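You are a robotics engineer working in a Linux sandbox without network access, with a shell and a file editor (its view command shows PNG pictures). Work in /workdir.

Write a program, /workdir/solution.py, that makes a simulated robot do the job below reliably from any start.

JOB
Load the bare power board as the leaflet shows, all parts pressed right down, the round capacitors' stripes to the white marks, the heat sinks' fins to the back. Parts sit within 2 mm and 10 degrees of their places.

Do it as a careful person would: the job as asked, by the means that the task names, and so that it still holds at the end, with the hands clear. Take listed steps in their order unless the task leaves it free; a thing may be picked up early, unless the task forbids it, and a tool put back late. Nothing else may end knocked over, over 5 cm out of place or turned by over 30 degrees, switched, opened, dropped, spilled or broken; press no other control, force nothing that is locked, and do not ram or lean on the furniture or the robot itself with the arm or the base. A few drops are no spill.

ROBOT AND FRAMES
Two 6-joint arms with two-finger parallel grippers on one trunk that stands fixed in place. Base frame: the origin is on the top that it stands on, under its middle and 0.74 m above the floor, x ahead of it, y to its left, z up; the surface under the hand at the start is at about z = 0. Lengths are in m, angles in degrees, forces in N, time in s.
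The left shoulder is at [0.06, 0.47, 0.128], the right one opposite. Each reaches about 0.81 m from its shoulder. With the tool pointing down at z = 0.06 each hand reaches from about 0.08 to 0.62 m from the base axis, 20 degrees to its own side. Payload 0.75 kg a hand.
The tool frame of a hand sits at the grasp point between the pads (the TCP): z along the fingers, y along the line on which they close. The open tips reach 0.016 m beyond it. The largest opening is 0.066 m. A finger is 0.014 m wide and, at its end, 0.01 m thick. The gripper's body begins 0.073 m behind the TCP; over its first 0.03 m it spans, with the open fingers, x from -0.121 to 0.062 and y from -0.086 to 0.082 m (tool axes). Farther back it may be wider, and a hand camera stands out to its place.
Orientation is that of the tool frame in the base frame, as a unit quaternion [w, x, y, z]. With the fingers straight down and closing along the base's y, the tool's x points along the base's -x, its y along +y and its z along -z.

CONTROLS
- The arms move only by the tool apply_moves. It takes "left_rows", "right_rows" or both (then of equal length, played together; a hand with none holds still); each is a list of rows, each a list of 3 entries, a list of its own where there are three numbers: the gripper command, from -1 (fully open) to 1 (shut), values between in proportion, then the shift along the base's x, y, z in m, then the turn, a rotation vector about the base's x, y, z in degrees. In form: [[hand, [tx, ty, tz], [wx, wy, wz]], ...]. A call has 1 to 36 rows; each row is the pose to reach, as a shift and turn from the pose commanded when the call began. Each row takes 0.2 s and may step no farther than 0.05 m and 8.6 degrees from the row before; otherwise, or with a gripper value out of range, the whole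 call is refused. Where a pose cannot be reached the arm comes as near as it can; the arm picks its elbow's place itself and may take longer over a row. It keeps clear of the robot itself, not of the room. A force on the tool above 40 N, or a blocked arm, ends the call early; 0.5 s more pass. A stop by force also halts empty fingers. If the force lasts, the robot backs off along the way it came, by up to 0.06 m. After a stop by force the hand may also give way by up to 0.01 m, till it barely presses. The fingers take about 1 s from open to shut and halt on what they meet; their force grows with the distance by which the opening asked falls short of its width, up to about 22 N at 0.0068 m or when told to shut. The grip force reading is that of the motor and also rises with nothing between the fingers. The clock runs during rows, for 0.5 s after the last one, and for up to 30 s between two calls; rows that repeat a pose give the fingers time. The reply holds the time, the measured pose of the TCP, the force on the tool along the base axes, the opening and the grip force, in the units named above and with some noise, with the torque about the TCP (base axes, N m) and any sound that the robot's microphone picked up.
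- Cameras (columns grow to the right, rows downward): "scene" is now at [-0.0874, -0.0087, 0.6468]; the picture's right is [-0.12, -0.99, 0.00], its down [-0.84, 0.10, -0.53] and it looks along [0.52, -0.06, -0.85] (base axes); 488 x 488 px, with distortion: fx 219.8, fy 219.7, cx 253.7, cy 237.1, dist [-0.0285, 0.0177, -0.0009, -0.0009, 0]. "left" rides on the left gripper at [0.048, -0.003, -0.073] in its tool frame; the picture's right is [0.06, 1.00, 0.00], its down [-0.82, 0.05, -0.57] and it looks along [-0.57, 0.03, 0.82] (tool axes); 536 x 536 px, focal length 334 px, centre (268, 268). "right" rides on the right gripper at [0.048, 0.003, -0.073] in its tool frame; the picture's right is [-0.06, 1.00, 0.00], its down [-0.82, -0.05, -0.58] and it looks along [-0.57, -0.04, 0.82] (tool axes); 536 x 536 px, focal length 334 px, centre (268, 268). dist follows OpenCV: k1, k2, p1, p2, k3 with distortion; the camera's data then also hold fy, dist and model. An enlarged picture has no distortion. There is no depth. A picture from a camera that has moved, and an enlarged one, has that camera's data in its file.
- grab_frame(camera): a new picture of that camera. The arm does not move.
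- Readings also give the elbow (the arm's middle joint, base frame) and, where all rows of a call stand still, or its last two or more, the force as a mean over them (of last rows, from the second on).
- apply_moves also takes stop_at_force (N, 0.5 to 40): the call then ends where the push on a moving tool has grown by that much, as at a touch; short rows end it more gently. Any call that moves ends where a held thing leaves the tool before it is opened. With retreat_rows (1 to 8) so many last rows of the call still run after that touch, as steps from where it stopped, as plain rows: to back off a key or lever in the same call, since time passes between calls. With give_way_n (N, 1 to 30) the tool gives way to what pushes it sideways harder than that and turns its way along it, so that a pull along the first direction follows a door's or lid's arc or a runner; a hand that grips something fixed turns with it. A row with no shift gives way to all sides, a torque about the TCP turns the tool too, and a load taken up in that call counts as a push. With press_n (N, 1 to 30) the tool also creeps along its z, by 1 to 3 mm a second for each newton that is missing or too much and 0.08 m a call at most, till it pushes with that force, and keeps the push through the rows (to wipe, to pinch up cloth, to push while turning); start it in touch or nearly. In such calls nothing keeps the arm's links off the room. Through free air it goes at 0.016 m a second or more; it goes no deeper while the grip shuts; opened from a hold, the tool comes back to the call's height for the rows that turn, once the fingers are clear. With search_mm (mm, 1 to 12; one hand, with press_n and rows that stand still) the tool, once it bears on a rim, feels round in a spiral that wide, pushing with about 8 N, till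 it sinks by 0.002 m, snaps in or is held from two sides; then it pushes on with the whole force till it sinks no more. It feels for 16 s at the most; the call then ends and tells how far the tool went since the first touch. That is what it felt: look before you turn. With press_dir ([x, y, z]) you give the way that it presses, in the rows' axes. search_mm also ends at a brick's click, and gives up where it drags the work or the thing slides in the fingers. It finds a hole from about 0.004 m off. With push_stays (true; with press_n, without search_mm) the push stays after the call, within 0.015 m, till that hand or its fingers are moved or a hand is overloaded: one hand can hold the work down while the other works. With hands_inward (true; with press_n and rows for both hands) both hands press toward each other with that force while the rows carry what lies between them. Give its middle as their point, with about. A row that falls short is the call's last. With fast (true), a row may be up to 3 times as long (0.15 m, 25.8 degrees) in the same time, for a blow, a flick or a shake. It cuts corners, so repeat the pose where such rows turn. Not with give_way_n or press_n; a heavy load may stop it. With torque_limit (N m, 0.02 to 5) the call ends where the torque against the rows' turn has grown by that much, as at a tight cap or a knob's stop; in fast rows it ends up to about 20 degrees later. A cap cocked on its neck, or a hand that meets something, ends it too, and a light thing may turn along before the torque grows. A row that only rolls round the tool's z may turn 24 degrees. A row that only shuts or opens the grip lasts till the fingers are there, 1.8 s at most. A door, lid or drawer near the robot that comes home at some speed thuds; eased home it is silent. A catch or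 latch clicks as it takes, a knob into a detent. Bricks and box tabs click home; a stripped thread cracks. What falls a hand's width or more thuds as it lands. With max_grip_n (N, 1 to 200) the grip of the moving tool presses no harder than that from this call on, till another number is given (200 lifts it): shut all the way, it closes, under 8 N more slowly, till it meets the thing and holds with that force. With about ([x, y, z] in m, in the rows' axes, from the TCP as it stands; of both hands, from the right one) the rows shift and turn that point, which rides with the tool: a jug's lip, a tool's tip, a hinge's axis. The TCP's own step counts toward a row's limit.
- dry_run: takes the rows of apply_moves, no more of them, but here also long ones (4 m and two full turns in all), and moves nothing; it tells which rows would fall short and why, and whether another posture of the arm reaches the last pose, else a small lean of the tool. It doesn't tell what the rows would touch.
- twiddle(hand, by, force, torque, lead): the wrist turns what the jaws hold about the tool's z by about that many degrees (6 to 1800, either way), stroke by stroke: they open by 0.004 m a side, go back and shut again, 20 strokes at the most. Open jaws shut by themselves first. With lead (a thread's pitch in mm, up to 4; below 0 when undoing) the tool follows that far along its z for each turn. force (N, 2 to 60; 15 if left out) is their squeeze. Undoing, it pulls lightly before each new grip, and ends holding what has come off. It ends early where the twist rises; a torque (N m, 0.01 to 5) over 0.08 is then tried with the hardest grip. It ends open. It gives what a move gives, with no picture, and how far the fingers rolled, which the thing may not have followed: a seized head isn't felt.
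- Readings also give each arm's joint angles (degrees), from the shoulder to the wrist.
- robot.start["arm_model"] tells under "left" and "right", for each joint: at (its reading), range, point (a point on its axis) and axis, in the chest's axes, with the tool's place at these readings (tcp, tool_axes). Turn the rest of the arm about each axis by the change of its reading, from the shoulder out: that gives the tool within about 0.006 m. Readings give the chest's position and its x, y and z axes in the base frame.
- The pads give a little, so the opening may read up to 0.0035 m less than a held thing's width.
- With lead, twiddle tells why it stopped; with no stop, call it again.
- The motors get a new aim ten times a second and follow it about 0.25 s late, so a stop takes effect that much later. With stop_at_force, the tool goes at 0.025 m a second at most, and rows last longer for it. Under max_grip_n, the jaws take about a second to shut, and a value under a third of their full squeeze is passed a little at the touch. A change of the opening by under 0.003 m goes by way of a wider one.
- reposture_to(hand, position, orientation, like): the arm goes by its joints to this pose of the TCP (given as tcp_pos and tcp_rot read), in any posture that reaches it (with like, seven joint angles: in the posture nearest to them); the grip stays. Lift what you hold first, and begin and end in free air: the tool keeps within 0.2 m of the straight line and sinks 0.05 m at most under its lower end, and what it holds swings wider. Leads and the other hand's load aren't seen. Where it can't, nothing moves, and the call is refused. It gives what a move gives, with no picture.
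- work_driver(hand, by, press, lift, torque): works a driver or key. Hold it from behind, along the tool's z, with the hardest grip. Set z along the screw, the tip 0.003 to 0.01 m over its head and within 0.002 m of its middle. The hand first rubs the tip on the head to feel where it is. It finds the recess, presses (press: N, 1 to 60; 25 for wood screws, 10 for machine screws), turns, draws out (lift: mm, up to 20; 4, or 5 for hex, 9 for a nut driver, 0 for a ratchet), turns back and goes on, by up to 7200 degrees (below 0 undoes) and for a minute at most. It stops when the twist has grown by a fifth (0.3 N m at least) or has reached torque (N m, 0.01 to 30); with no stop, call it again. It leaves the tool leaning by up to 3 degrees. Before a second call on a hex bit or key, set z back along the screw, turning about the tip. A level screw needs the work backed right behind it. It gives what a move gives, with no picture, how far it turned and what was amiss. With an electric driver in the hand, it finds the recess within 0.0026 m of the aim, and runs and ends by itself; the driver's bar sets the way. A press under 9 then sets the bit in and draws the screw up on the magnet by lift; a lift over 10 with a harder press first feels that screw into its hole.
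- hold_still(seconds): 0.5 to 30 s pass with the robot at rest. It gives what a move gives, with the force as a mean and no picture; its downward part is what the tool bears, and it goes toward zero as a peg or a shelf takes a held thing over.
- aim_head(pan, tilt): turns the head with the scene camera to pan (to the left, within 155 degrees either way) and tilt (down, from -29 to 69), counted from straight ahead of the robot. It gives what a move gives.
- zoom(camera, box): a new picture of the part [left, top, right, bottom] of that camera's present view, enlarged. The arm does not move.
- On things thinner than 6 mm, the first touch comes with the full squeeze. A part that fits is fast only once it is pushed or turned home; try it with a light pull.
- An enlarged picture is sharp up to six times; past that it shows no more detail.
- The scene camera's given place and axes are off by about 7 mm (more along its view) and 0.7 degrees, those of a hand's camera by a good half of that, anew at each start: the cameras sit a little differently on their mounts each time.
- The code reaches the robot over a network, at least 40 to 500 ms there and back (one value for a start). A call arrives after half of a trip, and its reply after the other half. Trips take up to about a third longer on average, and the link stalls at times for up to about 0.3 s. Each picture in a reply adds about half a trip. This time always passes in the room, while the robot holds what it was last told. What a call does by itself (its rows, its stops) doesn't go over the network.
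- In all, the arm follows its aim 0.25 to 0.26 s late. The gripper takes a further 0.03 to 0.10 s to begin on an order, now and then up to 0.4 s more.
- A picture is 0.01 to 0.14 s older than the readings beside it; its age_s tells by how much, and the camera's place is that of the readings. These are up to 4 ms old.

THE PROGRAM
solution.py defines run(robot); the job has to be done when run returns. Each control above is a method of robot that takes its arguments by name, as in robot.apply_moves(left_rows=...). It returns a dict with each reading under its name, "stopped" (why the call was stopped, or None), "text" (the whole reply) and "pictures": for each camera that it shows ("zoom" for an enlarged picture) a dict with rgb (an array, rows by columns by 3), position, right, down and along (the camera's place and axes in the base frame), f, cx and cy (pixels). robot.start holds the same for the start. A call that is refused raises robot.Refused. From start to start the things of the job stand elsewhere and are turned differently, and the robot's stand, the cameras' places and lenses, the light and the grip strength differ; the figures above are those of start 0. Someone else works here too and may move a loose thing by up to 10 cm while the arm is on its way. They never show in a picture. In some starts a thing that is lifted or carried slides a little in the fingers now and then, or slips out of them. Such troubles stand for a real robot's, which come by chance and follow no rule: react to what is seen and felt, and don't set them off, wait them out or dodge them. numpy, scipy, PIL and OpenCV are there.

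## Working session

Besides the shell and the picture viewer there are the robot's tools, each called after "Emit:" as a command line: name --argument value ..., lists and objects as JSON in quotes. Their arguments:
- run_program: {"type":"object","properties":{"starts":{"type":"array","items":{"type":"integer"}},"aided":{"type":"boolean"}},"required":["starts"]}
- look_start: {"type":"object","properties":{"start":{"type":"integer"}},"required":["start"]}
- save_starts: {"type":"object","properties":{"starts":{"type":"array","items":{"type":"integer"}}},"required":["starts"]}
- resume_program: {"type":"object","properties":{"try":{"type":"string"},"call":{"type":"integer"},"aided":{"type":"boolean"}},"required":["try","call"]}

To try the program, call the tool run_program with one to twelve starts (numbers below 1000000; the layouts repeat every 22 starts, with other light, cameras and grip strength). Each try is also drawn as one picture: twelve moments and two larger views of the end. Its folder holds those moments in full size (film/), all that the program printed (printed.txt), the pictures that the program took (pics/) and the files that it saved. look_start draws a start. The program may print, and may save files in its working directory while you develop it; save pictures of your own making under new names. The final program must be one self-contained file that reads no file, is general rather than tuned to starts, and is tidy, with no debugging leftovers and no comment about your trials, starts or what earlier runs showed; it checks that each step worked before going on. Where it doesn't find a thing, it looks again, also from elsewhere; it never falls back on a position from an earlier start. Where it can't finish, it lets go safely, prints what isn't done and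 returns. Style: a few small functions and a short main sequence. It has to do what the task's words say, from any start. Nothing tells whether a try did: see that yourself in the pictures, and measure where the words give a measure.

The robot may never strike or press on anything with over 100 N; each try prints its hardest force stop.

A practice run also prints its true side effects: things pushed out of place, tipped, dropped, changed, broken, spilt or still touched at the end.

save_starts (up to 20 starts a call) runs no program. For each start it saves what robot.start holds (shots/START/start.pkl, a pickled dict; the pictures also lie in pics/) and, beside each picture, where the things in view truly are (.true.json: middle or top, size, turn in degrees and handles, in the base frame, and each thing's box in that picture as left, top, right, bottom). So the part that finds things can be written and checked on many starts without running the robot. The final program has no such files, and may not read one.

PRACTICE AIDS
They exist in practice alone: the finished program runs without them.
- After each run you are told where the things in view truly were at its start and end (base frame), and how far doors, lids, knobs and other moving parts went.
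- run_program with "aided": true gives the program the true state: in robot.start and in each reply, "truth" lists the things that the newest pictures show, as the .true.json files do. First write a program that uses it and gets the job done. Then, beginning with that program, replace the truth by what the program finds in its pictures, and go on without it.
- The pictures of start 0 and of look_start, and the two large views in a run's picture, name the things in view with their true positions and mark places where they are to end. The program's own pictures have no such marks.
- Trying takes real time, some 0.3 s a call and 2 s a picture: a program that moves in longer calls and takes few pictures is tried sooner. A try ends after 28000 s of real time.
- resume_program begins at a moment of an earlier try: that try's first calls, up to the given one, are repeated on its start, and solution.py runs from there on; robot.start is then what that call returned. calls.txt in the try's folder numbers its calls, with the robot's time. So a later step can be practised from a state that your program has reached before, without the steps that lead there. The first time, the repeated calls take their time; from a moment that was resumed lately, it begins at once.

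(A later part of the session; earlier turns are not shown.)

```bash
cd /workdir; cat src/40_calibrate.py src/42_bench.py src/45_survey.py
```

```text
# ---------------------------------------------------------------- calibrating on the board's print

ERROR_SPREAD = np.r_[np.array([0.7, 0.7, 0.7, 3, 3, 3, 0.4, 0.4, 0.4]) * DEG, 4, 4, 4,
                     np.array([0.3, 0.3, 0.05]) * DEG, 5, 5, 4]
Sighting = namedtuple("Sighting", "arm q points rays")


def board_pose(x, y, heading):
    return pose(spin(2, heading), (x, y, BOARD_TOP))


def heading_of(T):
    return np.arctan2(T[1, 0], T[0, 0])


def sighting(arm, view, fit):
    points, _, merit = edge_merit(PRINT, fit.pose, view, 0.8)
    points = points[merit > 0.5]
    points = points[::len(points) // 16 + 1]
    return Sighting(arm, arm.q, points, unit(apply(inv(view.camera) @ fit.pose, points)))


def fit_errors(arms, sightings, board):
    """Sets the arms' errors to agree with the sightings; gives the board's pose and each one's misfit."""
    def misfits(x):
        for arm, errors in zip(arms, x[3:].reshape(2, -1)):
            arm.set_errors(errors * ERROR_SPREAD)
        T = board_pose(x[0], x[1], x[2] / 100)
        return [(unit(apply(inv(s.arm.tool(s.q) @ s.arm.mount) @ T, s.points)) - s.rays) / 0.003 for s in sightings]

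    start = np.r_[board[:2, 3], 100 * heading_of(board), *[arm.errors / ERROR_SPREAD for arm in arms]]
    x = least_squares(lambda x: np.r_[np.concatenate(misfits(x)).ravel(), x[3:]], start, method="lm").x
    return board_pose(x[0], x[1], x[2] / 100), [norm(m, axis=1).mean() for m in misfits(x)]


def varied(candidates, taken, count, start):
    """Joint angles that differ most from each other, in a short order."""
    weights, chosen = np.array([2, 2, 2, 1.3, 1.6, 0.6]), []
    for _ in range(count):
        chosen.append(candidates[cdist(candidates * weights, (taken + chosen) * weights).min(1).argmax()])
    tours = np.array([[start, *order] for order in permutations(chosen)])
    return list(tours[norm(np.diff(tours, axis=1), axis=2).sum(1).argmin(), 1:])


def find_board(rig, solids):
    """The board's rough pose, from overhead views of one hand or else the other."""
    for arm, y in zip(rig.arms * 2, (60, -60, 220, -220)):
        park(rig, rig.other(arm), solids)
        visit(rig, arm, np.array([340, y, 0]), (340, 300), downward_sights(20), solids)
        fit = search_print(rig.look(arm), np.array([340, y]), 220, np.arange(90) * 4 * DEG)
        if fit.score > 150 and fit.share > 0.5:
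            return board_pose(*fit.pose[:2, 3], heading_of(fit.pose))
    raise Trouble("the board was not found")


def calibrate(rig):
    """Learns both arms' errors from varied views of the board; gives the board's pose."""
    solids = FIXTURES + KEEP_OUT + [LOW_THINGS.at(shift(25 * Z)), *[LEAFLET.at(shift((290, y, 40))) for y in (-230, 230)]]
    board, sightings = find_board(rig, solids), []
    for arm in rig.arms:
        other = rig.other(arm)
        park(rig, other, solids)
        around = solids + other.solids()
        spots = [apply(board, (x, 0, 0)) for x in (-50, 50)]
        options = np.concatenate([viewpoints(arm, spot, (170, 240), downward_sights(42), around, 25)[0] for spot in spots])
        options = options[(abs(options[:, 3]) < 75 * DEG) & (abs(options[:, 5]) < 110 * DEG)]
        for q in varied(options, [options.mean(0)], 7, arm.q):
            travel(rig, {arm: q}, solids)
            view = rig.look(arm)
            fit = search_print(view, board[:2, 3], 44, heading_of(board) + np.arange(-9, 10, 3) * DEG)
            if fit.score > 150 and fit.share > 0.55:
                sightings.append(sighting(arm, view, fit))
                board, misfits = fit_errors(rig.arms, sightings, board)
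    note("calibrated", np.array(misfits), board, *[a.errors / ERROR_SPREAD for a in rig.arms])
    if min(sum(s.arm is arm for s in sightings) for arm in rig.arms) < 5 or max(misfits) > 2.5:
        raise Trouble("the views of the board disagree")
    return board
# ---------------------------------------------------------------- where everything is

PLAIN = 30.0
MAT_TOP, FOAM_TOP = 7.0, 15.0
MAT = box((-160, 160), (-450, 450), (-9, MAT_TOP))
FOAMS = [box((-125, 125), (y - 120, y + 120), (0, FOAM_TOP)) for y in (-300, 300)]
LEAFLET = Solid(np.array([(x, y, z) for y in (-212, 212) for x, z in ((176, 0), (312, 268), (330, 0))], float))
LOW_THINGS = box((60, 900), (-900, 900), (0, 50))


class Part:
    """A part with its pose (in the room, or in the tool's frame while it is held) and the evidence for it."""

    def __init__(self, name, T, score=99.0):
        self.name, self.shape, self.pose, self.score = name, SHAPES[name], T, score

    @property
    def middle(self):
        return apply(self.pose, self.shape.middle)

    @property
    def solid(self):
        return self.shape.hull.at(self.pose)


def hovering(part, solids):
    """How far a part seems to float over the solids; pins that stick in the foam do not count."""
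    gaps = clearance(apply(part.pose, part.shape.corners), solids)
    stuck = part.pose[2, 2] > 0.99 and gaps.min() < -2.5
    return gaps[part.shape.corners[:, 2] >= (0 if stuck else -PIN)].min()


class Bench:
    """The board, the furniture round it, the loose parts that are known and the slots that are filled."""

    def __init__(self, board):
        self.board, self.loose, self.filled = board, [], []
        self.mistakes, self.astray = [], {}
        self.furnish(board[:2, 3], 16)

    def furnish(self, middle, leaflet_shift):
        self.mat = shift((*middle, 0))
        self.foams = [foam.at(self.mat) for foam in FOAMS]
        self.leaflet = LEAFLET.at(self.mat @ shift(leaflet_shift * Y))

    def forget(self, part):
        """Strikes a part from the record; one that had been seen plainly is to be sought near there."""
        self.loose = [other for other in self.loose if other is not part]
        self.mistakes.append(part.middle)
        if part.score > PLAIN:
            self.astray[part.name] = part.middle

    def seat(self, slot):
        return self.board @ shift(slot[1:])

    @property
    def holder(self):
        return [s.at(self.board) for s in HOLDER]

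    @property
    def furniture(self):
        return FIXTURES + self.foams + [MAT.at(self.mat), self.leaflet] + self.holder

    @property
    def seated(self):
        return [Part(slot.name, self.seat(slot)) for slot in self.filled]

    def solids(self, *without):
        parts = [part for part in self.loose if part not in without] + self.seated
        return self.furniture + [s.at(self.board) for s in CLIPS] + [part.solid for part in parts]

    @property
    def no_go(self):
        """What the arms keep clear of on their ways, unknown low things included."""
        return self.solids() + KEEP_OUT + [LOW_THINGS]
# ---------------------------------------------------------------- finding the loose parts

GROUND = 12.0
MAP_STEP, MAP_HALF = 1.5, 180


def standing_out(flat):
    """How much each pixel differs from what runs on for longer than any part in some direction."""
    log = (np.log(cv2.medianBlur(flat, 3) + np.float32(25)) * 100 - 320).clip(0, 255).astype(np.uint8)
    opened, closed = np.zeros_like(log), np.full_like(log, 255)
    for angle in np.arange(16) * np.pi / 16:
        end = np.round(25 * spin(2, angle)[:2, 0]).astype(int)
        line = cv2.line(np.zeros((51, 51), np.uint8), tuple(25 - end), tuple(25 + end), 1)
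        opened = np.maximum(opened, cv2.morphologyEx(log, cv2.MORPH_OPEN, line))
        closed = np.minimum(closed, cv2.morphologyEx(log, cv2.MORPH_CLOSE, line))
    return np.maximum(log - opened.astype(np.float32), closed - log.astype(np.float32)).max(-1) / 100


def grid(centre, step, half, height):
    ticks = np.arange(-half, half + 1) * step
    return np.stack([*np.meshgrid(ticks + centre[0], ticks + centre[1]), np.full((len(ticks),) * 2, height)], -1)


def spots_in(view, centre, hues):
    """Places about a centre where something small stands out and has the given hues, the clearest first."""
    def flat(image):
        return view.flattened(image, shift((*centre[:2], GROUND)), MAP_STEP, MAP_HALF)

    marks = soft((standing_out(flat(view.rgb)) - 0.2) / 0.08)
    for hue in hues:
        marks *= 2.5 * flat(likeness(view.hsv, hue))
    marks = cv2.GaussianBlur(marks, (0, 0), 4)
    peaks = (marks == cv2.dilate(marks, np.ones((13, 13)))) & (marks > 0.2)
    return grid(centre, MAP_STEP, MAP_HALF, GROUND)[peaks][np.argsort(-marks[peaks])]


def nearest_arm(rig, point):
    return min(rig.arms, key=lambda arm: norm(point - arm.shoulder[:3, 3]))


def measure_furniture(rig, bench):
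    """Finds the mat by its two pink foams, and the leaflet by the pictures in its bottom row."""
    centre, match = bench.board[:3, 3], 0
    for side in (-1, 1):
        target = centre + side * 300 * Y
        arm = nearest_arm(rig, target)
        visit(rig, arm, target, (330, 290), downward_sights(25), bench.no_go)
        view, points = rig.look(arm), grid(target, 1, 220, FOAM_TOP)
        pink = likeness(sample(view.hsv, view.project(points)), "foam") - 0.4
        shown = np.array([view.shows(row) for row in points])
        match = match + cv2.blur(pink * shown, (250, 240))[130:-130, 130:-130]
    middle = centre[:2] + cv2.minMaxLoc(match)[3] - 90
    arm = nearest_arm(rig, centre - 60 * Y)
    sights = [s for s in downward_sights(50) if s[0] > 0.4]
    visit(rig, arm, np.r_[middle + (190, -40), 40], (300, 260), sights, bench.no_go)
    view = rig.look(arm)
    points = np.array([(178 + 0.45 * up, y, 0.89 * up) for y in range(-240, 140) for up in range(25, 70, 5)]) + (*middle, 0)
    saturation = sample(view.hsv, view.project(points))[:, 1]
    shown = view.shows(points)
    profile = ((saturation - saturation[shown].mean()) * shown).reshape(380, -1).sum(1)
    pictures = np.repeat((-1.5, 0, 1, 0, -1.5, 0, 1), (31, 7, 94, 7, 54, 9, 95))
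    bench.furnish(middle, np.correlate(profile, pictures).argmax() - 35)
    note("furniture", middle, np.correlate(profile, pictures).argmax() - 35)


def hues_of(name):
    return set(SHAPES[name].colours) & set(HUES)


def identify(view, spot, names):
    """The likeliest of the named parts at a spot; the grey ones are tried if no coloured one is plain."""
    hsv = view.flattened(view.hsv, pose(facing(unit(spot - view.eye)), spot), 1, 22)
    coloured = [name for name in names for hue in hues_of(name) if 15 < likeness(hsv, hue).sum() < 1300]
    fits = {name: spot_fit(SHAPES[name], [view], spot, 14, 8) for name in coloured}
    if not any(fit.score > PLAIN and fit.share > 0.6 for fit in fits.values()):
        fits |= {name: spot_fit(SHAPES[name], [view], spot, 14, 8) for name in names if not hues_of(name)}
    if not fits:
        return None
    name = max(fits, key=lambda name: fits[name].score)
    fit = best_way_round(SHAPES[name], fits[name], [view])
    note("spot", Part(name, fit.pose), fit, [view])
    return Part(name, fit.pose, fit.score) if fit.score > 5 and fit.share > 0.42 else None


def in_full_view(view, points, margin):
    """Whether a view shows the points with their surroundings, and from near enough."""
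    around = [view.shows(points + margin * move) for move in (0 * Z, X, -X, Y, -Y)]
    return np.all(around, 0) & (norm(points - view.eye, axis=1) < 430)


class Search:
    """A look over the bench for parts of some names: on and about the mat, or farther and on the board too."""

    def __init__(self, rig, bench, names, wide, hues=frozenset()):
        self.rig, self.bench, self.names, self.wide, self.hues = rig, bench, names, wide, hues
        self.tried = []

    def possible(self, points):
        """Whether parts could lie at these points."""
        bench, margin = self.bench, 190 if self.wide else 85
        free = clearance(points + 20 * Z, [*FIXTURES, bench.leaflet] + ([] if self.wide else bench.holder)) > 4
        return free & (abs(points - bench.mat[:3, 3])[:, :2] < MAT.corners.max(0)[:2] + margin).all(1)

    def new_spots(self, view, centre):
        """Spots that have not been looked into and that nothing known accounts for."""
        bench = self.bench
        for spot in spots_in(view, centre, self.hues):
            raised = view.on_level(view.project(spot), BOARD_TOP + 7)
            on_board = (abs(apply(inv(bench.board), raised)[:2]) < (125, 90)).all()
            known = [s.at(bench.board) for s in CLIPS] if on_board else bench.holder
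            known += [part.solid for part in bench.loose + bench.seated
                      if part.score > PLAIN and self.hues <= hues_of(part.name)]
            spot = raised if on_board else spot
            if (self.wide or not on_board) and all(norm(spot - other) > 14 for other in self.tried) \
                    and self.possible(spot[None])[0] and in_full_view(view, spot[None], 25)[0] \
                    and not blocked(spot[None] - 2 * Z, view.eye, known, -2.5)[0]:
                self.tried.append(spot)
                yield spot

    def look_into(self, arm, spot):
        """Records the part at a spot, slid along the line of sight until it rests on something; gives it if new."""
        bench, view = self.bench, self.rig.look(arm, spot, 90)
        part = identify(view, spot, self.names)
        if not part or sum(norm(part.middle - place) < 15 for place in bench.mistakes) > 1:
            return None
        for _ in range(3):
            gap = np.clip(hovering(part, bench.furniture), -6, 6)
            part.pose = shift(unit(part.middle - view.eye) * gap) @ part.pose
        same = [other for other in bench.loose if other.name == part.name and norm(part.middle - other.middle) < 14]
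        bench.loose = [other for other in bench.loose if other not in same] + [max([part, *same], key=score_of)]
        return None if same else part

    def parts(self, near):
        """New parts, sought outward from a place: a plain one at once, doubtful ones when their view is done."""
        rig, bench = self.rig, self.bench
        unseen = grid(bench.mat[:2, 3], 35, 19, GROUND).reshape(-1, 3)
        unseen = unseen[self.possible(unseen) & (unseen[:, 0] > 20)]
        unseen[clearance(unseen, bench.holder) < 3, 2] = BOARD_TOP + 12
        while len(unseen):
            unseen = unseen[np.argsort(norm(unseen - near, axis=1))]
            centre = unseen[norm(unseen - unseen[0], axis=1) < 130].mean(0)
            arm, found = nearest_arm(rig, centre), []
            try:
                visit(rig, arm, centre, (310, 250), downward_sights(35), bench.no_go)
            except DeadEnd:
                unseen = unseen[norm(unseen - unseen[0], axis=1) > 60]
                continue
            view = rig.look(arm)
            view.screens += [bench.leaflet, *FIXTURES[1:]]
            note("overview", centre, len(unseen))
            for spot in self.new_spots(view, centre):
                found += filter(None, [self.look_into(arm, spot)])
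                if len(self.names) == 1 and found and found[-1].score > PLAIN:
                    break
            else:
                unseen = unseen[~in_full_view(view, unseen, 38) & (norm(unseen - unseen[0], axis=1) > 40)]
            yield from sorted(found, key=score_of, reverse=True)
```

```bash
cd /workdir; cat src/50_plan.py src/60_skills.py
```

```text
# ---------------------------------------------------------------- choosing how to hold a part

HANDOVER_COST, HANDOVER_SLACK, STANDOFF = 3.0, 4.0, 55.0


class Holds:
    """Tool poses in a part's frame, with the width held, the opening that clears the part, and a cost."""

    def __init__(self, poses, widths, spans, costs):
        self.poses, self.widths, self.spans, self.costs = poses, widths, spans, costs

    def __getitem__(self, which):
        return Holds(*[column[which] for column in vars(self).values()])

    def __len__(self):
        return len(self.costs)

    def __or__(self, other):
        return Holds(*map(np.concatenate, zip(vars(self).values(), vars(other).values())))

    def dearer(self, costs):
        """The same holds with costs added, the cheapest first and the impossible ones left out."""
        costs = self.costs + costs
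        return Holds(self.poses, self.widths, self.spans, costs)[np.argsort(costs)[:np.sum(costs < NEVER)]]


def thickness_map(shape, frame):
    """Cells of the frame's x-z plane that the part covers, and its least and greatest y at each."""
    ticks = np.arange(-int(shape.radius), shape.radius)
    cells = np.array(list(product(ticks, [0], ticks)))
    low, high = np.full(len(cells), 99.0), np.full(len(cells), -99.0)
    for colour in {piece.colour for piece in shape.pieces if not piece.mark} - {"pin"}:
        planes = Solid(np.concatenate([p.corners for p in shape.pieces if p.colour == colour])).planes @ frame
        limits = -(cells @ planes[:, :3].T + planes[:, 3]) / (planes[:, 1] + 1e-9)
        a, b = limits[:, planes[:, 1] < -1e-9].max(1), limits[:, planes[:, 1] > -1e-9].min(1)
        low, high = np.where(a < b, np.minimum(low, a), low), np.where(a < b, np.maximum(high, b), high)
    return cells[low < high], low[low < high], high[low < high]


@lru_cache(maxsize=2)
def all_holds(shape):
    """Every pinch in which the finger tips lie well on two opposite sides of a part."""
    axis, found = round_axis(shape), []
    for closing in spin(2, np.arange(4) * np.pi / 2) if axis is None else spin(axis, np.arange(12) * np.pi / 6):
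        frame = pose(closing, shape.middle)
        cells, low, high = thickness_map(shape, frame)
        for R in spin(1, np.arange(24) * 15 * DEG):
            x, _, z = (cells @ R).T
            tips = np.array(list(product(np.arange(-16, 17, 4), z.min() + np.array([4, 5.5, 7.5, 10, 13, 16, 20]))))
            side, depth = x - tips[:, :1], tips[:, 1:] - z
            under = (depth > -1) & (abs(side) < 8)
            top = np.where(under, high, -99).max(1, keepdims=True)
            bottom = np.where(under, low, 99).min(1, keepdims=True)
            patches = (high > top - 0.7) * (low < bottom + 0.7) * np.exp(-(side / 6.5) ** 6) * (depth / 2).clip(0, 1)
            for (a, b), y1, y0, area, moment in zip(tips, top[:, 0], bottom[:, 0], patches.sum(1), patches @ cells):
                if area > 26:
                    y = (y0 + y1) / 2
                    found.append((frame @ pose(R) @ shift((a, y, b) - TIP), y1 - y0,
                                  2 * max(high.max() - y, y - low.min()), 4 * np.exp(-area / 70) + norm(moment) / area / 10))
    return Holds(*map(np.array, zip(*found))).dearer(0)


def shuffled(holds, failures):
    """The holds with their costs varied, so that after a failure others are chosen."""
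    rng = np.random.default_rng(failures)
    return holds.dearer(min(failures, 3) * 0.8 * (1 + np.sin(holds.poses[:, :3, 1:3].reshape(-1, 6) @ rng.normal(0, 2, 6))))


def hand_outline(holds, slack):
    """Points round each hold's hand in its tool frame, from shut to opened by a slack on each side."""
    shut = hand_points(0)
    side, outward = np.sign(hand_points(2) - shut), np.minimum(abs(shut[:, 1]) / 10, 1)
    spread = holds.widths[:, None] / 2 + outward * ((holds.spans - holds.widths)[:, None] / 2 + slack)
    return (shut + side * spread[..., None]).astype(np.float32)


def hand_distance(points, holds, slack):
    """The least distance of each set of points, given in the tool's frame, from that hold's hand."""
    folded = points.copy()
    beyond = abs(points[..., 1]) - holds.widths[:, None] / 2
    folded[..., 1] = beyond - beyond.clip(0, (holds.spans - holds.widths)[:, None] / 2 + slack)
    return np.minimum(clearance(folded, fingers(0)[2:], 6), clearance(points, PALM, 24) / 4).min(1)


def tightness(room, least):
    return np.where(room > least, 3 * np.exp((least - np.maximum(room, least)) / 1.3), NEVER)


def placing_costs(arm, holds, T, solids, slack, retreat):
    """The cost of each hold on a part that stands at T, for reach, lean and room round the hand."""
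    tools = T @ holds.poses
    lean = np.arccos(np.clip(-tools[:, 2, 2], -1, 1))
    costs = np.where(lean < 50 * DEG, (lean / (30 * DEG)) ** 2, NEVER)
    k = np.flatnonzero(costs < NEVER)
    q = [arm.solve(U) for U in (tools[k], shift(retreat * Z) @ tools[k], tools[k] @ shift(-retreat * Z))]
    costs[k] += np.max([strain(angles) for angles in q], 0)
    k = np.flatnonzero(costs < NEVER)
    points = apply(tools[k], hand_outline(holds[k], slack))
    room = clearance(points, solids + KEEP_OUT, 12)
    room[:, -len(PALM_POINTS):] = room[:, -len(PALM_POINTS):] / 2 - 2
    costs[k] += tightness(room.min(1, initial=12), 0)
    return costs


def seating_costs(bench, arm, holds, slot):
    """For each of the part's ways round and each hold, the cost of seating the part with it."""
    off_axis = norm(apply(holds.poses, PAD)[:, :2] - SHAPES[slot.name].middle[:2], axis=1)
    lean = 1 - abs(holds.poses[:, 2, 2]) if slot.name != "fuse" else 0
    return np.array([placing_costs(arm, holds, bench.seat(slot) @ twin, bench.solids(), 2, 40)
                     for twin in twins(SHAPES[slot.name])]) + (off_axis / 5) ** 2 + 8 * lean


def picking_costs(bench, arm, holds, part):
    """For each hold the cost of picking the part up with it, and the slack that the fingers get."""
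    solids, slacks = bench.solids(part), np.array([5, 3.5, 2])
    T = shift(-np.clip(hovering(part, solids), -2.5, 2.5) * Z) @ part.pose
    costs = np.array([placing_costs(arm, holds, T, solids, slack, STANDOFF) + 2 / (slack - 1) for slack in slacks])
    return costs.min(0), slacks[costs.argmin(0)]


def passable(holds, partners, enough):
    """The holds that can pass a part to or from one of the partners, with the whole cost."""
    best = np.full(len(holds), NEVER)
    facing_each = holds.poses[:, :3, 2] @ partners.poses[:, :3, 2].T
    first, second = np.nonzero(facing_each < 0.55)
    costs = HANDOVER_COST + partners.costs[second] + 1.5 * (facing_each[first, second] + 0.1) ** 2
    order = np.argsort(holds.costs[first] + costs)[:90000]
    for k in np.array_split(order, len(order) // 1500 + 1):
        k = k[costs[k] < best[first[k]] - 0.3]
        a, b = holds[first[k]], partners[second[k]]
        between = (inv(a.poses) @ b.poses).astype(np.float32)
        room = hand_distance(apply(between, hand_outline(b, HANDOVER_SLACK)), a, HANDOVER_SLACK)
        free = room > 1.3
        back = apply(inv(between[free]).astype(np.float32), hand_outline(a[free], HANDOVER_SLACK))
        room[free] = np.minimum(room[free], hand_distance(back, b[free], HANDOVER_SLACK))
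        np.minimum.at(best, first[k], costs[k] + 2 * tightness(room, 1.3))
        if np.sum(best < NEVER) >= enough and len(k) and (holds.costs + best).min() < (a.costs + costs[k]).max() + 0.5:
            break
    return holds.dearer(best)


class Ways:
    """The holds from which each arm can get a part into its slot, at once or through the other hand."""

    def __init__(self, rig, bench, slot, failures=0):
        self.rig, self.bench, self.slot = rig, bench, slot
        self.holds = shuffled(all_holds(SHAPES[slot.name]), failures)
        self.seating = {arm: self.direct(arm, self.holds) for arm in rig.arms}

    def direct(self, arm, holds):
        return holds.dearer(seating_costs(self.bench, arm, holds, self.slot).min(0))

    @lru_cache(maxsize=2)
    def between(self, arm):
        return passable(self.holds[:2500], self.seating[self.rig.other(arm)][:200], 200)

    def onward(self, arm, holds, limit=NEVER):
        """The holds with the cost of all that is still to come; ways dearer than a limit are not sought."""
        other, ways = self.rig.other(arm), self.direct(arm, holds)
        for count, seating in ((1, self.seating[other]), (2, self.seating[arm])):
            if len(seating) and len(holds):
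                least = holds.costs[0] + seating.costs[0] + count * HANDOVER_COST + (count - 1) * self.holds.costs[0]
                if least + 1 < ways.costs.min(initial=limit):
                    ways = ways | passable(holds[:600], seating[:400] if count == 1 else self.between(other), 1)
        return ways.dearer(0)


def levelling(part):
    """For a round part, the turn about its axis after which some of its holds close level."""
    axis, up = round_axis(part.shape), part.pose[2, :3]
    if axis is None:
        return np.eye(4)
    return turn(np.arctan2(up[(axis + 2) % 3], up[(axis + 1) % 3]) * np.eye(3)[axis], part.shape.middle)


def plan_pick(rig, bench, part, ways=None):
    """The best arm and hold for picking a part up, with a view to seating it if ways are given."""
    holds, best = (ways.holds if ways else all_holds(part.shape))[:], (NEVER, None, None)
    holds.poses = levelling(part) @ holds.poses
    for arm in sorted(rig.arms, key=lambda arm: norm(part.middle - arm.shoulder[:3, 3])):
        picks = holds.dearer(picking_costs(bench, arm, holds, part)[0])
        picks = ways.onward(arm, picks, best[0]) if ways else picks
        if len(picks) and picks.costs[0] < best[0]:
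            best = picks.costs[0], arm, picks[:1]
    return best


def present_hold(arm):
    tool, body = inv(arm.load.pose), apply(arm.load.pose, arm.load.shape.corners)
    span = 2 * abs(body[:, 1]).max()
    return Holds(tool[None], np.array([min(arm.width + 2, span)]), np.array([span]), np.zeros(1))


def plan_meeting(rig, bench, giver, hold):
    """Joint angles at which the giver offers its load so that the other hand can take it with a hold."""
    taker, solids = rig.other(giver), bench.no_go
    turns = np.array([facing(z) @ spin(2, roll) for z in directions(260) if z[2] < 0.3 for roll in np.arange(18) * np.pi / 9])
    places = np.array(list(product((260, 340), np.arange(-240, 241, 80), (125, 165, 215, 275))), float)
    over_foam = clearance(places * (1, 1, 0), bench.foams) < -14
    taking, found = giver.load.pose @ hold.poses[0], []
    for place, soft_landing in zip(places, over_foam):
        tools = pose(turns, place) @ shift(-TIP)
        a, b = giver.solve(tools), taker.solve(tools @ taking)
        costs = strain(a) + strain(b) + place[2] / 120 - 0.7 * soft_landing + effort(giver, a) / 15
        found += [(costs[k], tools[k]) for k in np.argsort(costs)[:12] if costs[k] < NEVER]
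    for _, T in sorted(found, key=lambda pair: pair[0]):
        back = np.array([np.eye(4), shift(-STANDOFF * Z)])
        a, b = giver.solve(T @ back), taker.solve(T @ taking @ back)
        if min(leeway(a).min(), leeway(b).min()) > 0 and taker.room(b, solids, 16).min() > 15 \
                and giver.room(a, solids + taker.solids(b[0])[:2], 16).min() > 15:
            return a[0], b[1]
    return None


def plan_handover(rig, bench, giver, ways):
    """The other hand's hold and the arms' meeting, or None if the giver had better seat its load itself."""
    held, taker = present_hold(giver), rig.other(giver)
    own = ways.direct(giver, held).costs.min(initial=NEVER)
    if own < HANDOVER_COST + 2:
        return None
    holds = passable(ways.seating[taker], held, 20)
    if holds.costs.min(initial=NEVER) > 2 * HANDOVER_COST + 3:
        holds = (holds | passable(ways.between(taker), held, 20)).dearer(0)
    for k in np.flatnonzero(holds.costs < own)[:8]:
        meeting = plan_meeting(rig, bench, giver, holds[[k]])
        if meeting:
            return holds[[k]], meeting
    if own >= NEVER:
        raise DeadEnd(f"the {giver.load.name} cannot be passed on")
    return None
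# ---------------------------------------------------------------- handling a part

def close_view(rig, bench, arm, part, unlike=None):
    """An enlarged picture of a part from a free line of sight, well apart from another one if given."""
    solids = bench.solids(part)
    corners = apply(part.pose, part.shape.hull.corners)
    corners = corners[corners[:, 2] > part.middle[2]]
    sights = [s for s in downward_sights(48) if unlike is None or s @ unlike < np.cos(38 * DEG)]
    hidden = np.array([blocked(corners, part.middle - 150 * s, solids, 2).mean() for s in sights])
    try:
        visit(rig, arm, part.middle, (130, 175), np.array(sights)[hidden <= np.median(hidden)], bench.no_go)
    except DeadEnd:
        visit(rig, arm, part.middle, (150, 200, 260), sights, bench.no_go)
    view = rig.look(arm, part.middle, 2 * part.shape.radius + 36)
    view.screens += [p.solid for p in bench.seated] + [s.at(bench.board) for s in RAILS]
    return view


def examine(rig, bench, part):
    """Measures a loose part's pose from two sides; if it is not there, it is struck from the record."""
    arm, shape = nearest_arm(rig, part.middle), part.shape
    views = [close_view(rig, bench, arm, part)]
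    fit = locate(shape, views, part.middle, 14, [part.pose])
    note("first", part, fit, views)
    if convincing(fit):
        part.pose = fit.pose
        line = unit(part.middle - views[0].eye)
        views.append(close_view(rig, bench, arm, part, line))
        fit = locate(shape, views, part.middle, 8, [shift(along * line) @ part.pose for along in (-6, -3, 0, 3, 6)])
        note("examine", part, fit, views)
    if not convincing(fit):
        bench.forget(part)
        return False
    part.pose, part.score = fit.pose, fit.score
    if part.name == "fuse":
        part.pose = part.pose @ levelling(part)
    bench.loose = [other for other in bench.loose if norm(other.middle - part.middle) > 7] + [part]
    return True


def seen_again(rig, arm, part, depth_error=1.5):
    """The fit of a part that is already known well, as this arm's camera sees it now."""
    view = rig.look(arm, part.middle, 2 * part.shape.radius + 20)
    turns, axes = [turn(angle * DEG * Z, part.middle) for angle in (0, -6, 6)], facing(unit(part.middle - view.eye))
    fit = follow_up(part.shape, part.pose, view, turns, axes.T[:2], trust(1.5, (1.5, 1.5, depth_error), axes))
    note("again", part, fit, [view])
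    return fit


def inspect(rig, arm, all_ways=False):
    """Measures how the load lies between the fingers; with all_ways, also which way round it is."""
    load, shape = arm.load, arm.load.shape
    view = rig.look(arm, arm.carried.middle, 2 * shape.radius + 18).moved(inv(arm.tool()))
    turns = [turn(angle * DEG * Y, PAD) for angle in (0, -7, 7, -14, 14, -22, 22, -32, 32)]
    fit = follow_up(shape, load.pose, view, turns, np.array([X, Z]), trust((4, 10, 4), (3, 0.7, 3)))
    note("inspect", load, fit, [view])
    if all_ways or not convincing(fit):
        other = best_way_round(shape, fit, [view]) if convincing(fit) else locate(shape, [view], load.middle, 10)
        if other.score > fit.score + 10:
            note("other way", load, other, [view])
            fit = other
    if not convincing(fit):
        raise DeadEnd(f"the {load.name} is not seen between the fingers")
    load.pose = by_stripe(shape, fit, [view]).pose


def reach(rig, arm, part, hold, slack):
    """Slides the fingers round a part, which part() gives as it lies just then."""
    def goal():
        return part().pose @ hold.poses[0]

    depth = TIP[2] - apply(inv(hold.poses[0]), part().shape.corners)[:, 2].min()
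    arm.opening = min(hold.spans[0] + 2 * slack, WIDEST)
    rig.settle(arm, goal() @ shift(-(depth + 4) * Z), 1.5, 3)
    rig.settle(arm, goal(), 1.2, 3)
    note("reached", arm.miss(goal()) @ goal()[:3, :3], arm.force)
    if norm(arm.miss(goal())) > 3:
        raise Trouble(f"the fingers did not get round the {part().name}")


def pinch(rig, arm, part, hold):
    """Shuts the fingers on a part and takes it as the load, squared up between them."""
    rig.grip(arm, 0)
    slip = inv(arm.tool()) @ part.pose @ hold.poses[0]
    note("pinch", part.name, arm.width, hold.widths[0], slip)
    if not max(hold.widths[0] - 5, 1.2) < arm.width < hold.spans[0] + 2:
        raise Trouble(f"the fingers missed the {part.name}")
    slip = shift((apply(slip, PAD) - PAD) * (1, 0, 1)) @ turn(rotvec(slip) * Y, PAD)
    arm.load = Part(part.name, slip @ inv(hold.poses[0]))


def let_go(rig, arm, slack, push=np.zeros(3)):
    opening = present_hold(arm).spans[0] + 2 * slack
    arm.load = None
    rig.grip(arm, opening, push)
    rig.step(arm, arm.tool() @ shift(-STANDOFF * Z))


def pick(rig, bench, part, arm, hold):
    slack = picking_costs(bench, arm, hold, part)[1][0]
    arm.opening = WIDEST
    bring(rig, arm, arm.solve(part.pose @ hold.poses[0] @ shift(-STANDOFF * Z)), bench.no_go)
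    fit = seen_again(rig, arm, part, 0.12)
    if not convincing(fit):
        raise Trouble(f"the {part.name} has moved")
    part.pose = fit.pose
    reach(rig, arm, lambda: Part(part.name, shift(-0.8 * (part.name == "fuse") * Z) @ part.pose), hold, slack)
    pinch(rig, arm, part, hold)
    bench.loose.remove(part)
    rig.step(arm, shift(STANDOFF * Z) @ arm.tool())
    inspect(rig, arm, all_ways=True)


def hand_over(rig, bench, giver, hold, meeting):
    taker, planned = rig.other(giver), giver.load.pose
    taker.opening = min(hold.spans[0] + 24, WIDEST)
    travel(rig, dict(zip((giver, taker), meeting)), bench.no_go)
    rig.grip(giver, 0)
    inspect(rig, giver)
    slid = apply(giver.load.pose, giver.load.shape.corners) - apply(planned, giver.load.shape.corners)
    if norm(slid, axis=1).max() > 3 and not len(passable(hold, present_hold(giver), 1)):
        raise Trouble(f"the {giver.load.name} has slid in the fingers")
    fit = seen_again(rig, taker, giver.carried)
    if not convincing(fit):
        raise Trouble(f"the {giver.load.name} is not seen from the other hand")
    offered = Part(giver.load.name, inv(giver.tool()) @ fit.pose)
    reach(rig, taker, lambda: Part(offered.name, giver.tool() @ offered.pose), hold, HANDOVER_SLACK)
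    pinch(rig, taker, Part(offered.name, giver.tool() @ offered.pose), hold)
    let_go(rig, giver, 3)
    inspect(rig, taker, all_ways=True)


def free_spots(bench, radius):
    """Level places on the foams and on the mat before the board, each with the room round it."""
    strip = apply(bench.mat, [(-133, y, MAT_TOP) for y in range(-140, 141, 20)])
    spots = np.concatenate([grid(foam.corners.mean(0), 30, 3, FOAM_TOP).reshape(-1, 3) for foam in bench.foams]
                           + [strip] * int(radius < 22))
    room = clearance(spots + 5 * Z, [part.solid for part in bench.loose] + bench.holder + KEEP_OUT, 70)
    return [(spot, free) for spot, free in zip(spots, room) if free > min(radius + 10, room.max() - 1)]


def set_down(rig, bench, arm, for_both=False):
    """Lays the load on a free spot in the hand's handiest attitude, if asked where both hands reach it."""
    load, options = arm.load, []
    for (spot, free), heading in product(free_spots(bench, load.shape.radius), np.arange(8) * np.pi / 4):
        T = pose(spin(2, heading) @ DOWNWARD) @ load.pose
        T = shift(spot - apply(T, load.shape.middle)) @ laid_flat(load.shape, T)
        lowest = np.r_[apply(T, load.shape.corners), apply(T @ inv(load.pose), hand_points(arm.gap))][:, 2].min()
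        T = shift((spot[2] + 1 - lowest) * Z) @ T @ inv(load.pose)
        own, others = (strain(a.solve(np.array([T, shift(STANDOFF * Z) @ T]))).max() for a in (arm, rig.other(arm)))
        options.append((own + for_both * min(others, 20) + effort(arm, arm.solve(T)) / 5 - free / 10 - spot[2] / 4, T))
    T = min(options, key=lambda option: option[0])[1]
    bring(rig, arm, arm.solve(shift(STANDOFF * Z) @ T), bench.no_go)
    rig.step(arm, T)
    bench.loose.append(arm.carried)
    let_go(rig, arm, 5)
```

```bash
cd /workdir; cat src/70_seat.py src/90_main.py
```

```text
# ---------------------------------------------------------------- seating a part

ENTRY = {"fuse": 6.0, "fuse cover": 9.0}


def check_board(rig, bench, arm, slot):
    """Refits the board's pose about a slot as this arm's camera sees it now."""
    view = rig.look(arm)
    view.screens += [part.solid for part in bench.seated + ([arm.carried] if arm.load else [])]
    known = board_pose(*bench.board[:2, 3], heading_of(bench.board))
    fit = fit_print(known, view, (2.5, 2, 1.5, 1, 1), trust((0.1, 0.1, 0.3), (1, 1, 0.4)))
    if fit.share < 0.6:
        fit = max(fit, search_print(view, known[:2, 3], 110, heading_of(known) + np.arange(-15, 16, 3) * DEG), key=score_of)
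    note("print", fit.score, fit.share, inv(bench.board) @ fit.pose)
    if fit.score > 20 and fit.share > 0.5:
        bench.board = pose(spin(2, heading_of(fit.pose)), apply(fit.pose, slot[1:])) @ shift(-np.array(slot[1:]))


def off_seat(bench, slot, T):
    """For a part at this pose, how far its foot is beside its seat and how far above it at the most."""
    shape = SHAPES[slot.name]
    foot = np.array([X, -X, Y / 2, -Y / 2]) * shape.half * (0.8, slot.name != "fuse", 0)
    offsets = min((apply(inv(bench.seat(slot)) @ T @ twin, foot) - foot for twin in twins(shape)), key=norm)
    if slot.name != "fuse" and T[2, 2] < 0.9:
        return NEVER, NEVER
    return norm(offsets[:, :2], axis=1).max(), offsets[:, 2].max()


def engaged(bench, slot, T):
    """Whether a part at this pose has entered its slot."""
    aside, above = off_seat(bench, slot, T)
    return aside < 4 and above < ENTRY.get(slot.name, PIN) - 2


def seating_pose(bench, arm, slot):
    """The handiest pose of the tool at which its load is seated."""
    costs = seating_costs(bench, arm, present_hold(arm), slot)[:, 0]
    if costs.min() >= NEVER:
        raise Trouble(f"the {slot.name} lies badly in the fingers")
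    return bench.seat(slot) @ twins(arm.load.shape)[costs.argmin()] @ inv(arm.load.pose)


def line_up(rig, bench, arm, slot):
    """Brings the load over its slot and looks at both; gives the tool's pose at which it is seated."""
    goal = seating_pose(bench, arm, slot)
    for _ in range(2):
        bring(rig, arm, arm.solve(shift(48 * Z) @ goal), bench.no_go)
        check_board(rig, bench, arm, slot)
        inspect(rig, arm, all_ways=True)
        planned, goal = goal, seating_pose(bench, arm, slot)
        if norm(rotvec(goal @ inv(planned))) < 20 * DEG and norm((goal - planned)[:3, 3]) < 15:
            return goal
    raise Trouble(f"the {slot.name} could not be lined up")


def go_in(rig, bench, arm, slot, goal):
    """Lowers the load, feels round if it stands on something and pushes it in; tells whether it has entered."""
    def height():
        return off_seat(bench, slot, arm.carried.pose)[1]

    entry = ENTRY.get(slot.name, PIN)
    rig.step(arm, shift((entry + 5) * Z) @ goal)
    rig.settle(arm, shift((entry + 1.5) * Z) @ goal, (0.7, 0.7, 1.5), 5)
    note("above", arm, slot, bench)
    rig.step(arm, shift((entry - 3) * Z) @ goal)
    note("down", arm, slot, bench)
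    for force in (4, 9):
        if height() > entry - 2.6:
            rig.bear_down(arm, goal, force)
            note("pushed", arm, slot, bench)
    if height() > entry - 1.6:
        rig.feel_round(arm)
        note("felt", arm, slot, bench)
    for force in (9, 14):
        if 1 < height() < entry - 1.6:
            rig.bear_down(arm, goal, force)
            note("home", arm, slot, bench)
    inspect(rig, arm)
    note("seen", arm, slot, bench)
    return engaged(bench, slot, arm.carried.pose)


def insert(rig, bench, arm, slot):
    for _ in range(3):
        if go_in(rig, bench, arm, slot, line_up(rig, bench, arm, slot)):
            bench.filled.append(slot)
            return let_go(rig, arm, 2.5, -4 * Z)
        rig.step(arm, shift(40 * Z) @ arm.tool())
    raise DeadEnd(f"the {slot.name} does not go in")


def pressing_holds():
    """Poses of the shut hand, upright or leaning, whose lowest part is at the origin."""
    leans, tip = np.arange(-24, 25, 12) * DEG, finger_corners([(0, -7, 7, -10, 10)], 1, 0)
    turns = [spin(2, a) @ spin(0, b) @ spin(1, c) @ DOWNWARD for a, b, c in product(np.arange(4) * np.pi / 2, leans, leans)]
    poses = [pose(R) @ shift(-tip[tip @ R[2] < (tip @ R[2]).min() + 0.1].mean(0)) for R in turns]
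    return Holds(np.array(poses), *np.zeros((3, len(poses))))


def press_home(rig, bench, slot, force):
    """Presses on the top of a part with shut fingers; gives how far it stands proud as they feel it."""
    def top():
        return bench.seat(slot) @ shift((SHAPES[slot.name].middle + SHAPES[slot.name].half) * Z)

    holds, over = pressing_holds(), shift(3 * Z) @ top()
    costs = np.array([placing_costs(arm, holds, over, bench.solids(), 0, 40) + effort(arm, arm.solve(over @ holds.poses)) / 2
                      for arm in rig.arms])
    which, k = divmod(costs.argmin(), len(holds))
    arm = rig.arms[which]
    arm.opening = 0
    bring(rig, arm, arm.solve(shift(40 * Z) @ top() @ holds.poses[k]), bench.no_go)
    check_board(rig, bench, arm, slot)
    goal = top() @ holds.poses[k]
    rig.settle(arm, shift(5 * Z) @ goal, (1.2, 1.2, 3), 3)
    rig.step(arm, goal)
    for _ in range(2):
        rig.bear_down(arm, goal, force)
        note("top press", arm.name, arm.miss(goal), arm.force)
    proud = arm.miss(goal)[2]
    rig.step(arm, shift(STANDOFF * Z) @ arm.tool())
    rig.grip(arm, WIDEST)
    return proud


def plainly_in(rig, bench, slot):
    """Whether one look from the nearest hand shows the part in its slot and the right way round."""
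    part = Part(slot.name, bench.seat(slot))
    arm = min(rig.arms, key=lambda arm: norm(arm.tool()[:3, 3] - part.middle))
    view = rig.look(arm, part.middle, 2 * part.shape.radius + 30)
    view.screens += [other.solid for other in bench.seated if norm(other.middle - part.middle) > 5]
    starts = [shift(height * Z) @ part.pose for height in (0, 1.5, 3, 4.5)]
    fit = best_fit(part.shape, starts, [view], stiffness=trust((2, 2, 2), (0.3, 0.3, 1.5)))
    note("seated", part, fit, [view])
    return convincing(fit) and engaged(bench, slot, fit.pose) and abs(stripe_angle(part.shape, fit.pose, view)) < 40 * DEG


def measured_in(rig, bench, slot, most):
    """Whether two looks show the part in its slot, at most so proud; if not, it counts as loose again."""
    part = Part(slot.name, bench.seat(slot))
    bench.filled.remove(slot)
    bench.loose.append(part)
    found = examine(rig, bench, part)
    aside, above = off_seat(bench, slot, part.pose)
    note("off seat", aside, above)
    if not found or aside > 3.5 or above > most:
        return False
    bench.loose.remove(part)
    bench.filled.append(slot)
    return True


def confirm(rig, bench, slot):
    """Presses a part right down in its slot and makes sure of it."""
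    for force in (18, 24):
        if not plainly_in(rig, bench, slot) and not measured_in(rig, bench, slot, ENTRY.get(slot.name, PIN) - 1.5):
            raise Trouble(f"the {slot.name} has not stayed in its place")
        if abs(press_home(rig, bench, slot, force)) < 1:
            return
    if not measured_in(rig, bench, slot, 1.5):
        raise Trouble(f"the {slot.name} does not go right down")
# ---------------------------------------------------------------- the job

TRIES = 10


def candidates(rig, bench, name):
    """The known parts of a name, the plainest first; then, or if one has gone astray, what a search turns up."""
    def known():
        return sorted((part for part in bench.loose if part.name == name), key=score_of, reverse=True)

    if name not in bench.astray:
        yield from known()
    near = bench.astray.pop(name, bench.board[:3, 3])
    for hues in [hues_of(name), set()] if hues_of(name) else [set()]:
        yield from Search(rig, bench, [name], True, hues).parts(near)
    yield from known()
    bench.mistakes = []


def make_room(rig, bench, part):
    """Lays a part that cannot be used as it lies where both hands reach it, or else moves one of its neighbours."""
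    for other in sorted(bench.loose, key=lambda other: norm(other.middle - part.middle)):
        if other is part or norm(other.middle - part.middle) < 70 and examine(rig, bench, other):
            _, arm, hold = plan_pick(rig, bench, other)
            if arm:
                pick(rig, bench, other, arm, hold)
                return set_down(rig, bench, arm, for_both=other is part)
    raise Trouble(f"there is no room to grasp the {part.name}")


def fetch(rig, bench, ways):
    """Finds a part for the slot and picks it up; gives the arm that holds it."""
    name = ways.slot.name
    for _ in range(3):
        part = next((part for part in candidates(rig, bench, name) if examine(rig, bench, part)), None)
        if part is None:
            raise Trouble(f"no {name} was found")
        _, arm, hold = plan_pick(rig, bench, part, ways)
        if arm:
            note("pick", name, _, arm.name, part.pose[2, :3], hold.poses[0][:3, 1], hold.poses[0][:3, 2], apply(hold.poses[0], PAD))
            pick(rig, bench, part, arm, hold)
            return arm
        note("room", name, part.pose)
        make_room(rig, bench, part)
    raise Trouble(f"no way was found to use the {name}")


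def fill(rig, bench, slot, failures):
    """Gets a part into a slot, passing it between the hands until one can seat it."""
    ways = Ways(rig, bench, slot, failures)
    arm = next((arm for arm in rig.arms if arm.load), None) or fetch(rig, bench, ways)
    for _ in range(3):
        plan = plan_handover(rig, bench, arm, ways)
        if plan is None:
            break
        note("pass", plan[0].costs[0], plan[0].poses[0][:3, 1], plan[0].poses[0][:3, 2], apply(plan[0].poses[0], PAD))
        hand_over(rig, bench, arm, *plan)
        arm = rig.other(arm)
    insert(rig, bench, arm, slot)


def free_hands(rig, bench, keep=None):
    """Gets the hands clear of things and lays down what they hold, except for a part of the given name."""
    for arm in sorted(rig.arms, key=lambda arm: arm.load is not None):
        if not arm.load and arm.opening == 0:
            rig.grip(arm, arm.width + 8)
        if arm.room(arm.q, bench.no_go + rig.other(arm).solids(), 11) < 10:
            with suppress(DeadEnd):
                rig.step(arm, shift(STANDOFF * Z) @ arm.tool() if arm.load else arm.tool() @ shift(-STANDOFF * Z))
    for arm in rig.arms:
        if arm.load and arm.load.name != keep:
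            set_down(rig, bench, arm)


def load_slot(rig, bench, slot):
    """Tries until a part is seen to be seated in the slot; tells whether it is."""
    keep = slot.name
    for failures in range(TRIES):
        note("checkpoint", rig, bench)
        try:
            if failures:
                free_hands(rig, bench, keep)
            if slot not in bench.filled:
                fill(rig, bench, slot, failures)
            confirm(rig, bench, slot)
            return True
        except Trouble as trouble:
            print(f"{trouble}; trying again")
            keep = None if isinstance(trouble, DeadEnd) or failures % 3 == 2 else slot.name
            if isinstance(trouble, Lost):
                bench.astray[trouble.part.name] = trouble.part.middle
    return False


def prepare(rig):
    """Calibrates the arms and looks the bench over; gives what was learnt, or None."""
    for _ in range(3):
        try:
            bench = Bench(calibrate(rig))
            measure_furniture(rig, bench)
            list(Search(rig, bench, list(SHAPES), False).parts(bench.board[:3, 3]))
            return bench
        except Trouble as trouble:
            print(f"{trouble}; trying again")
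    return None


def withdraw(rig, bench):
    for _ in range(3):
        with suppress(Trouble):
            free_hands(rig, bench)
            return travel(rig, {arm: resting(arm) for arm in rig.arms}, bench.no_go)


def run(robot):
    rig, to_do = Rig(robot), list(SLOTS)
    bench = prepare(rig)
    if bench:
        while to_do and load_slot(rig, bench, to_do[0]):
            to_do.pop(0)
        withdraw(rig, bench)
    print("not loaded: " + ", ".join(slot.name for slot in to_do) if to_do else "all parts are seated")
```

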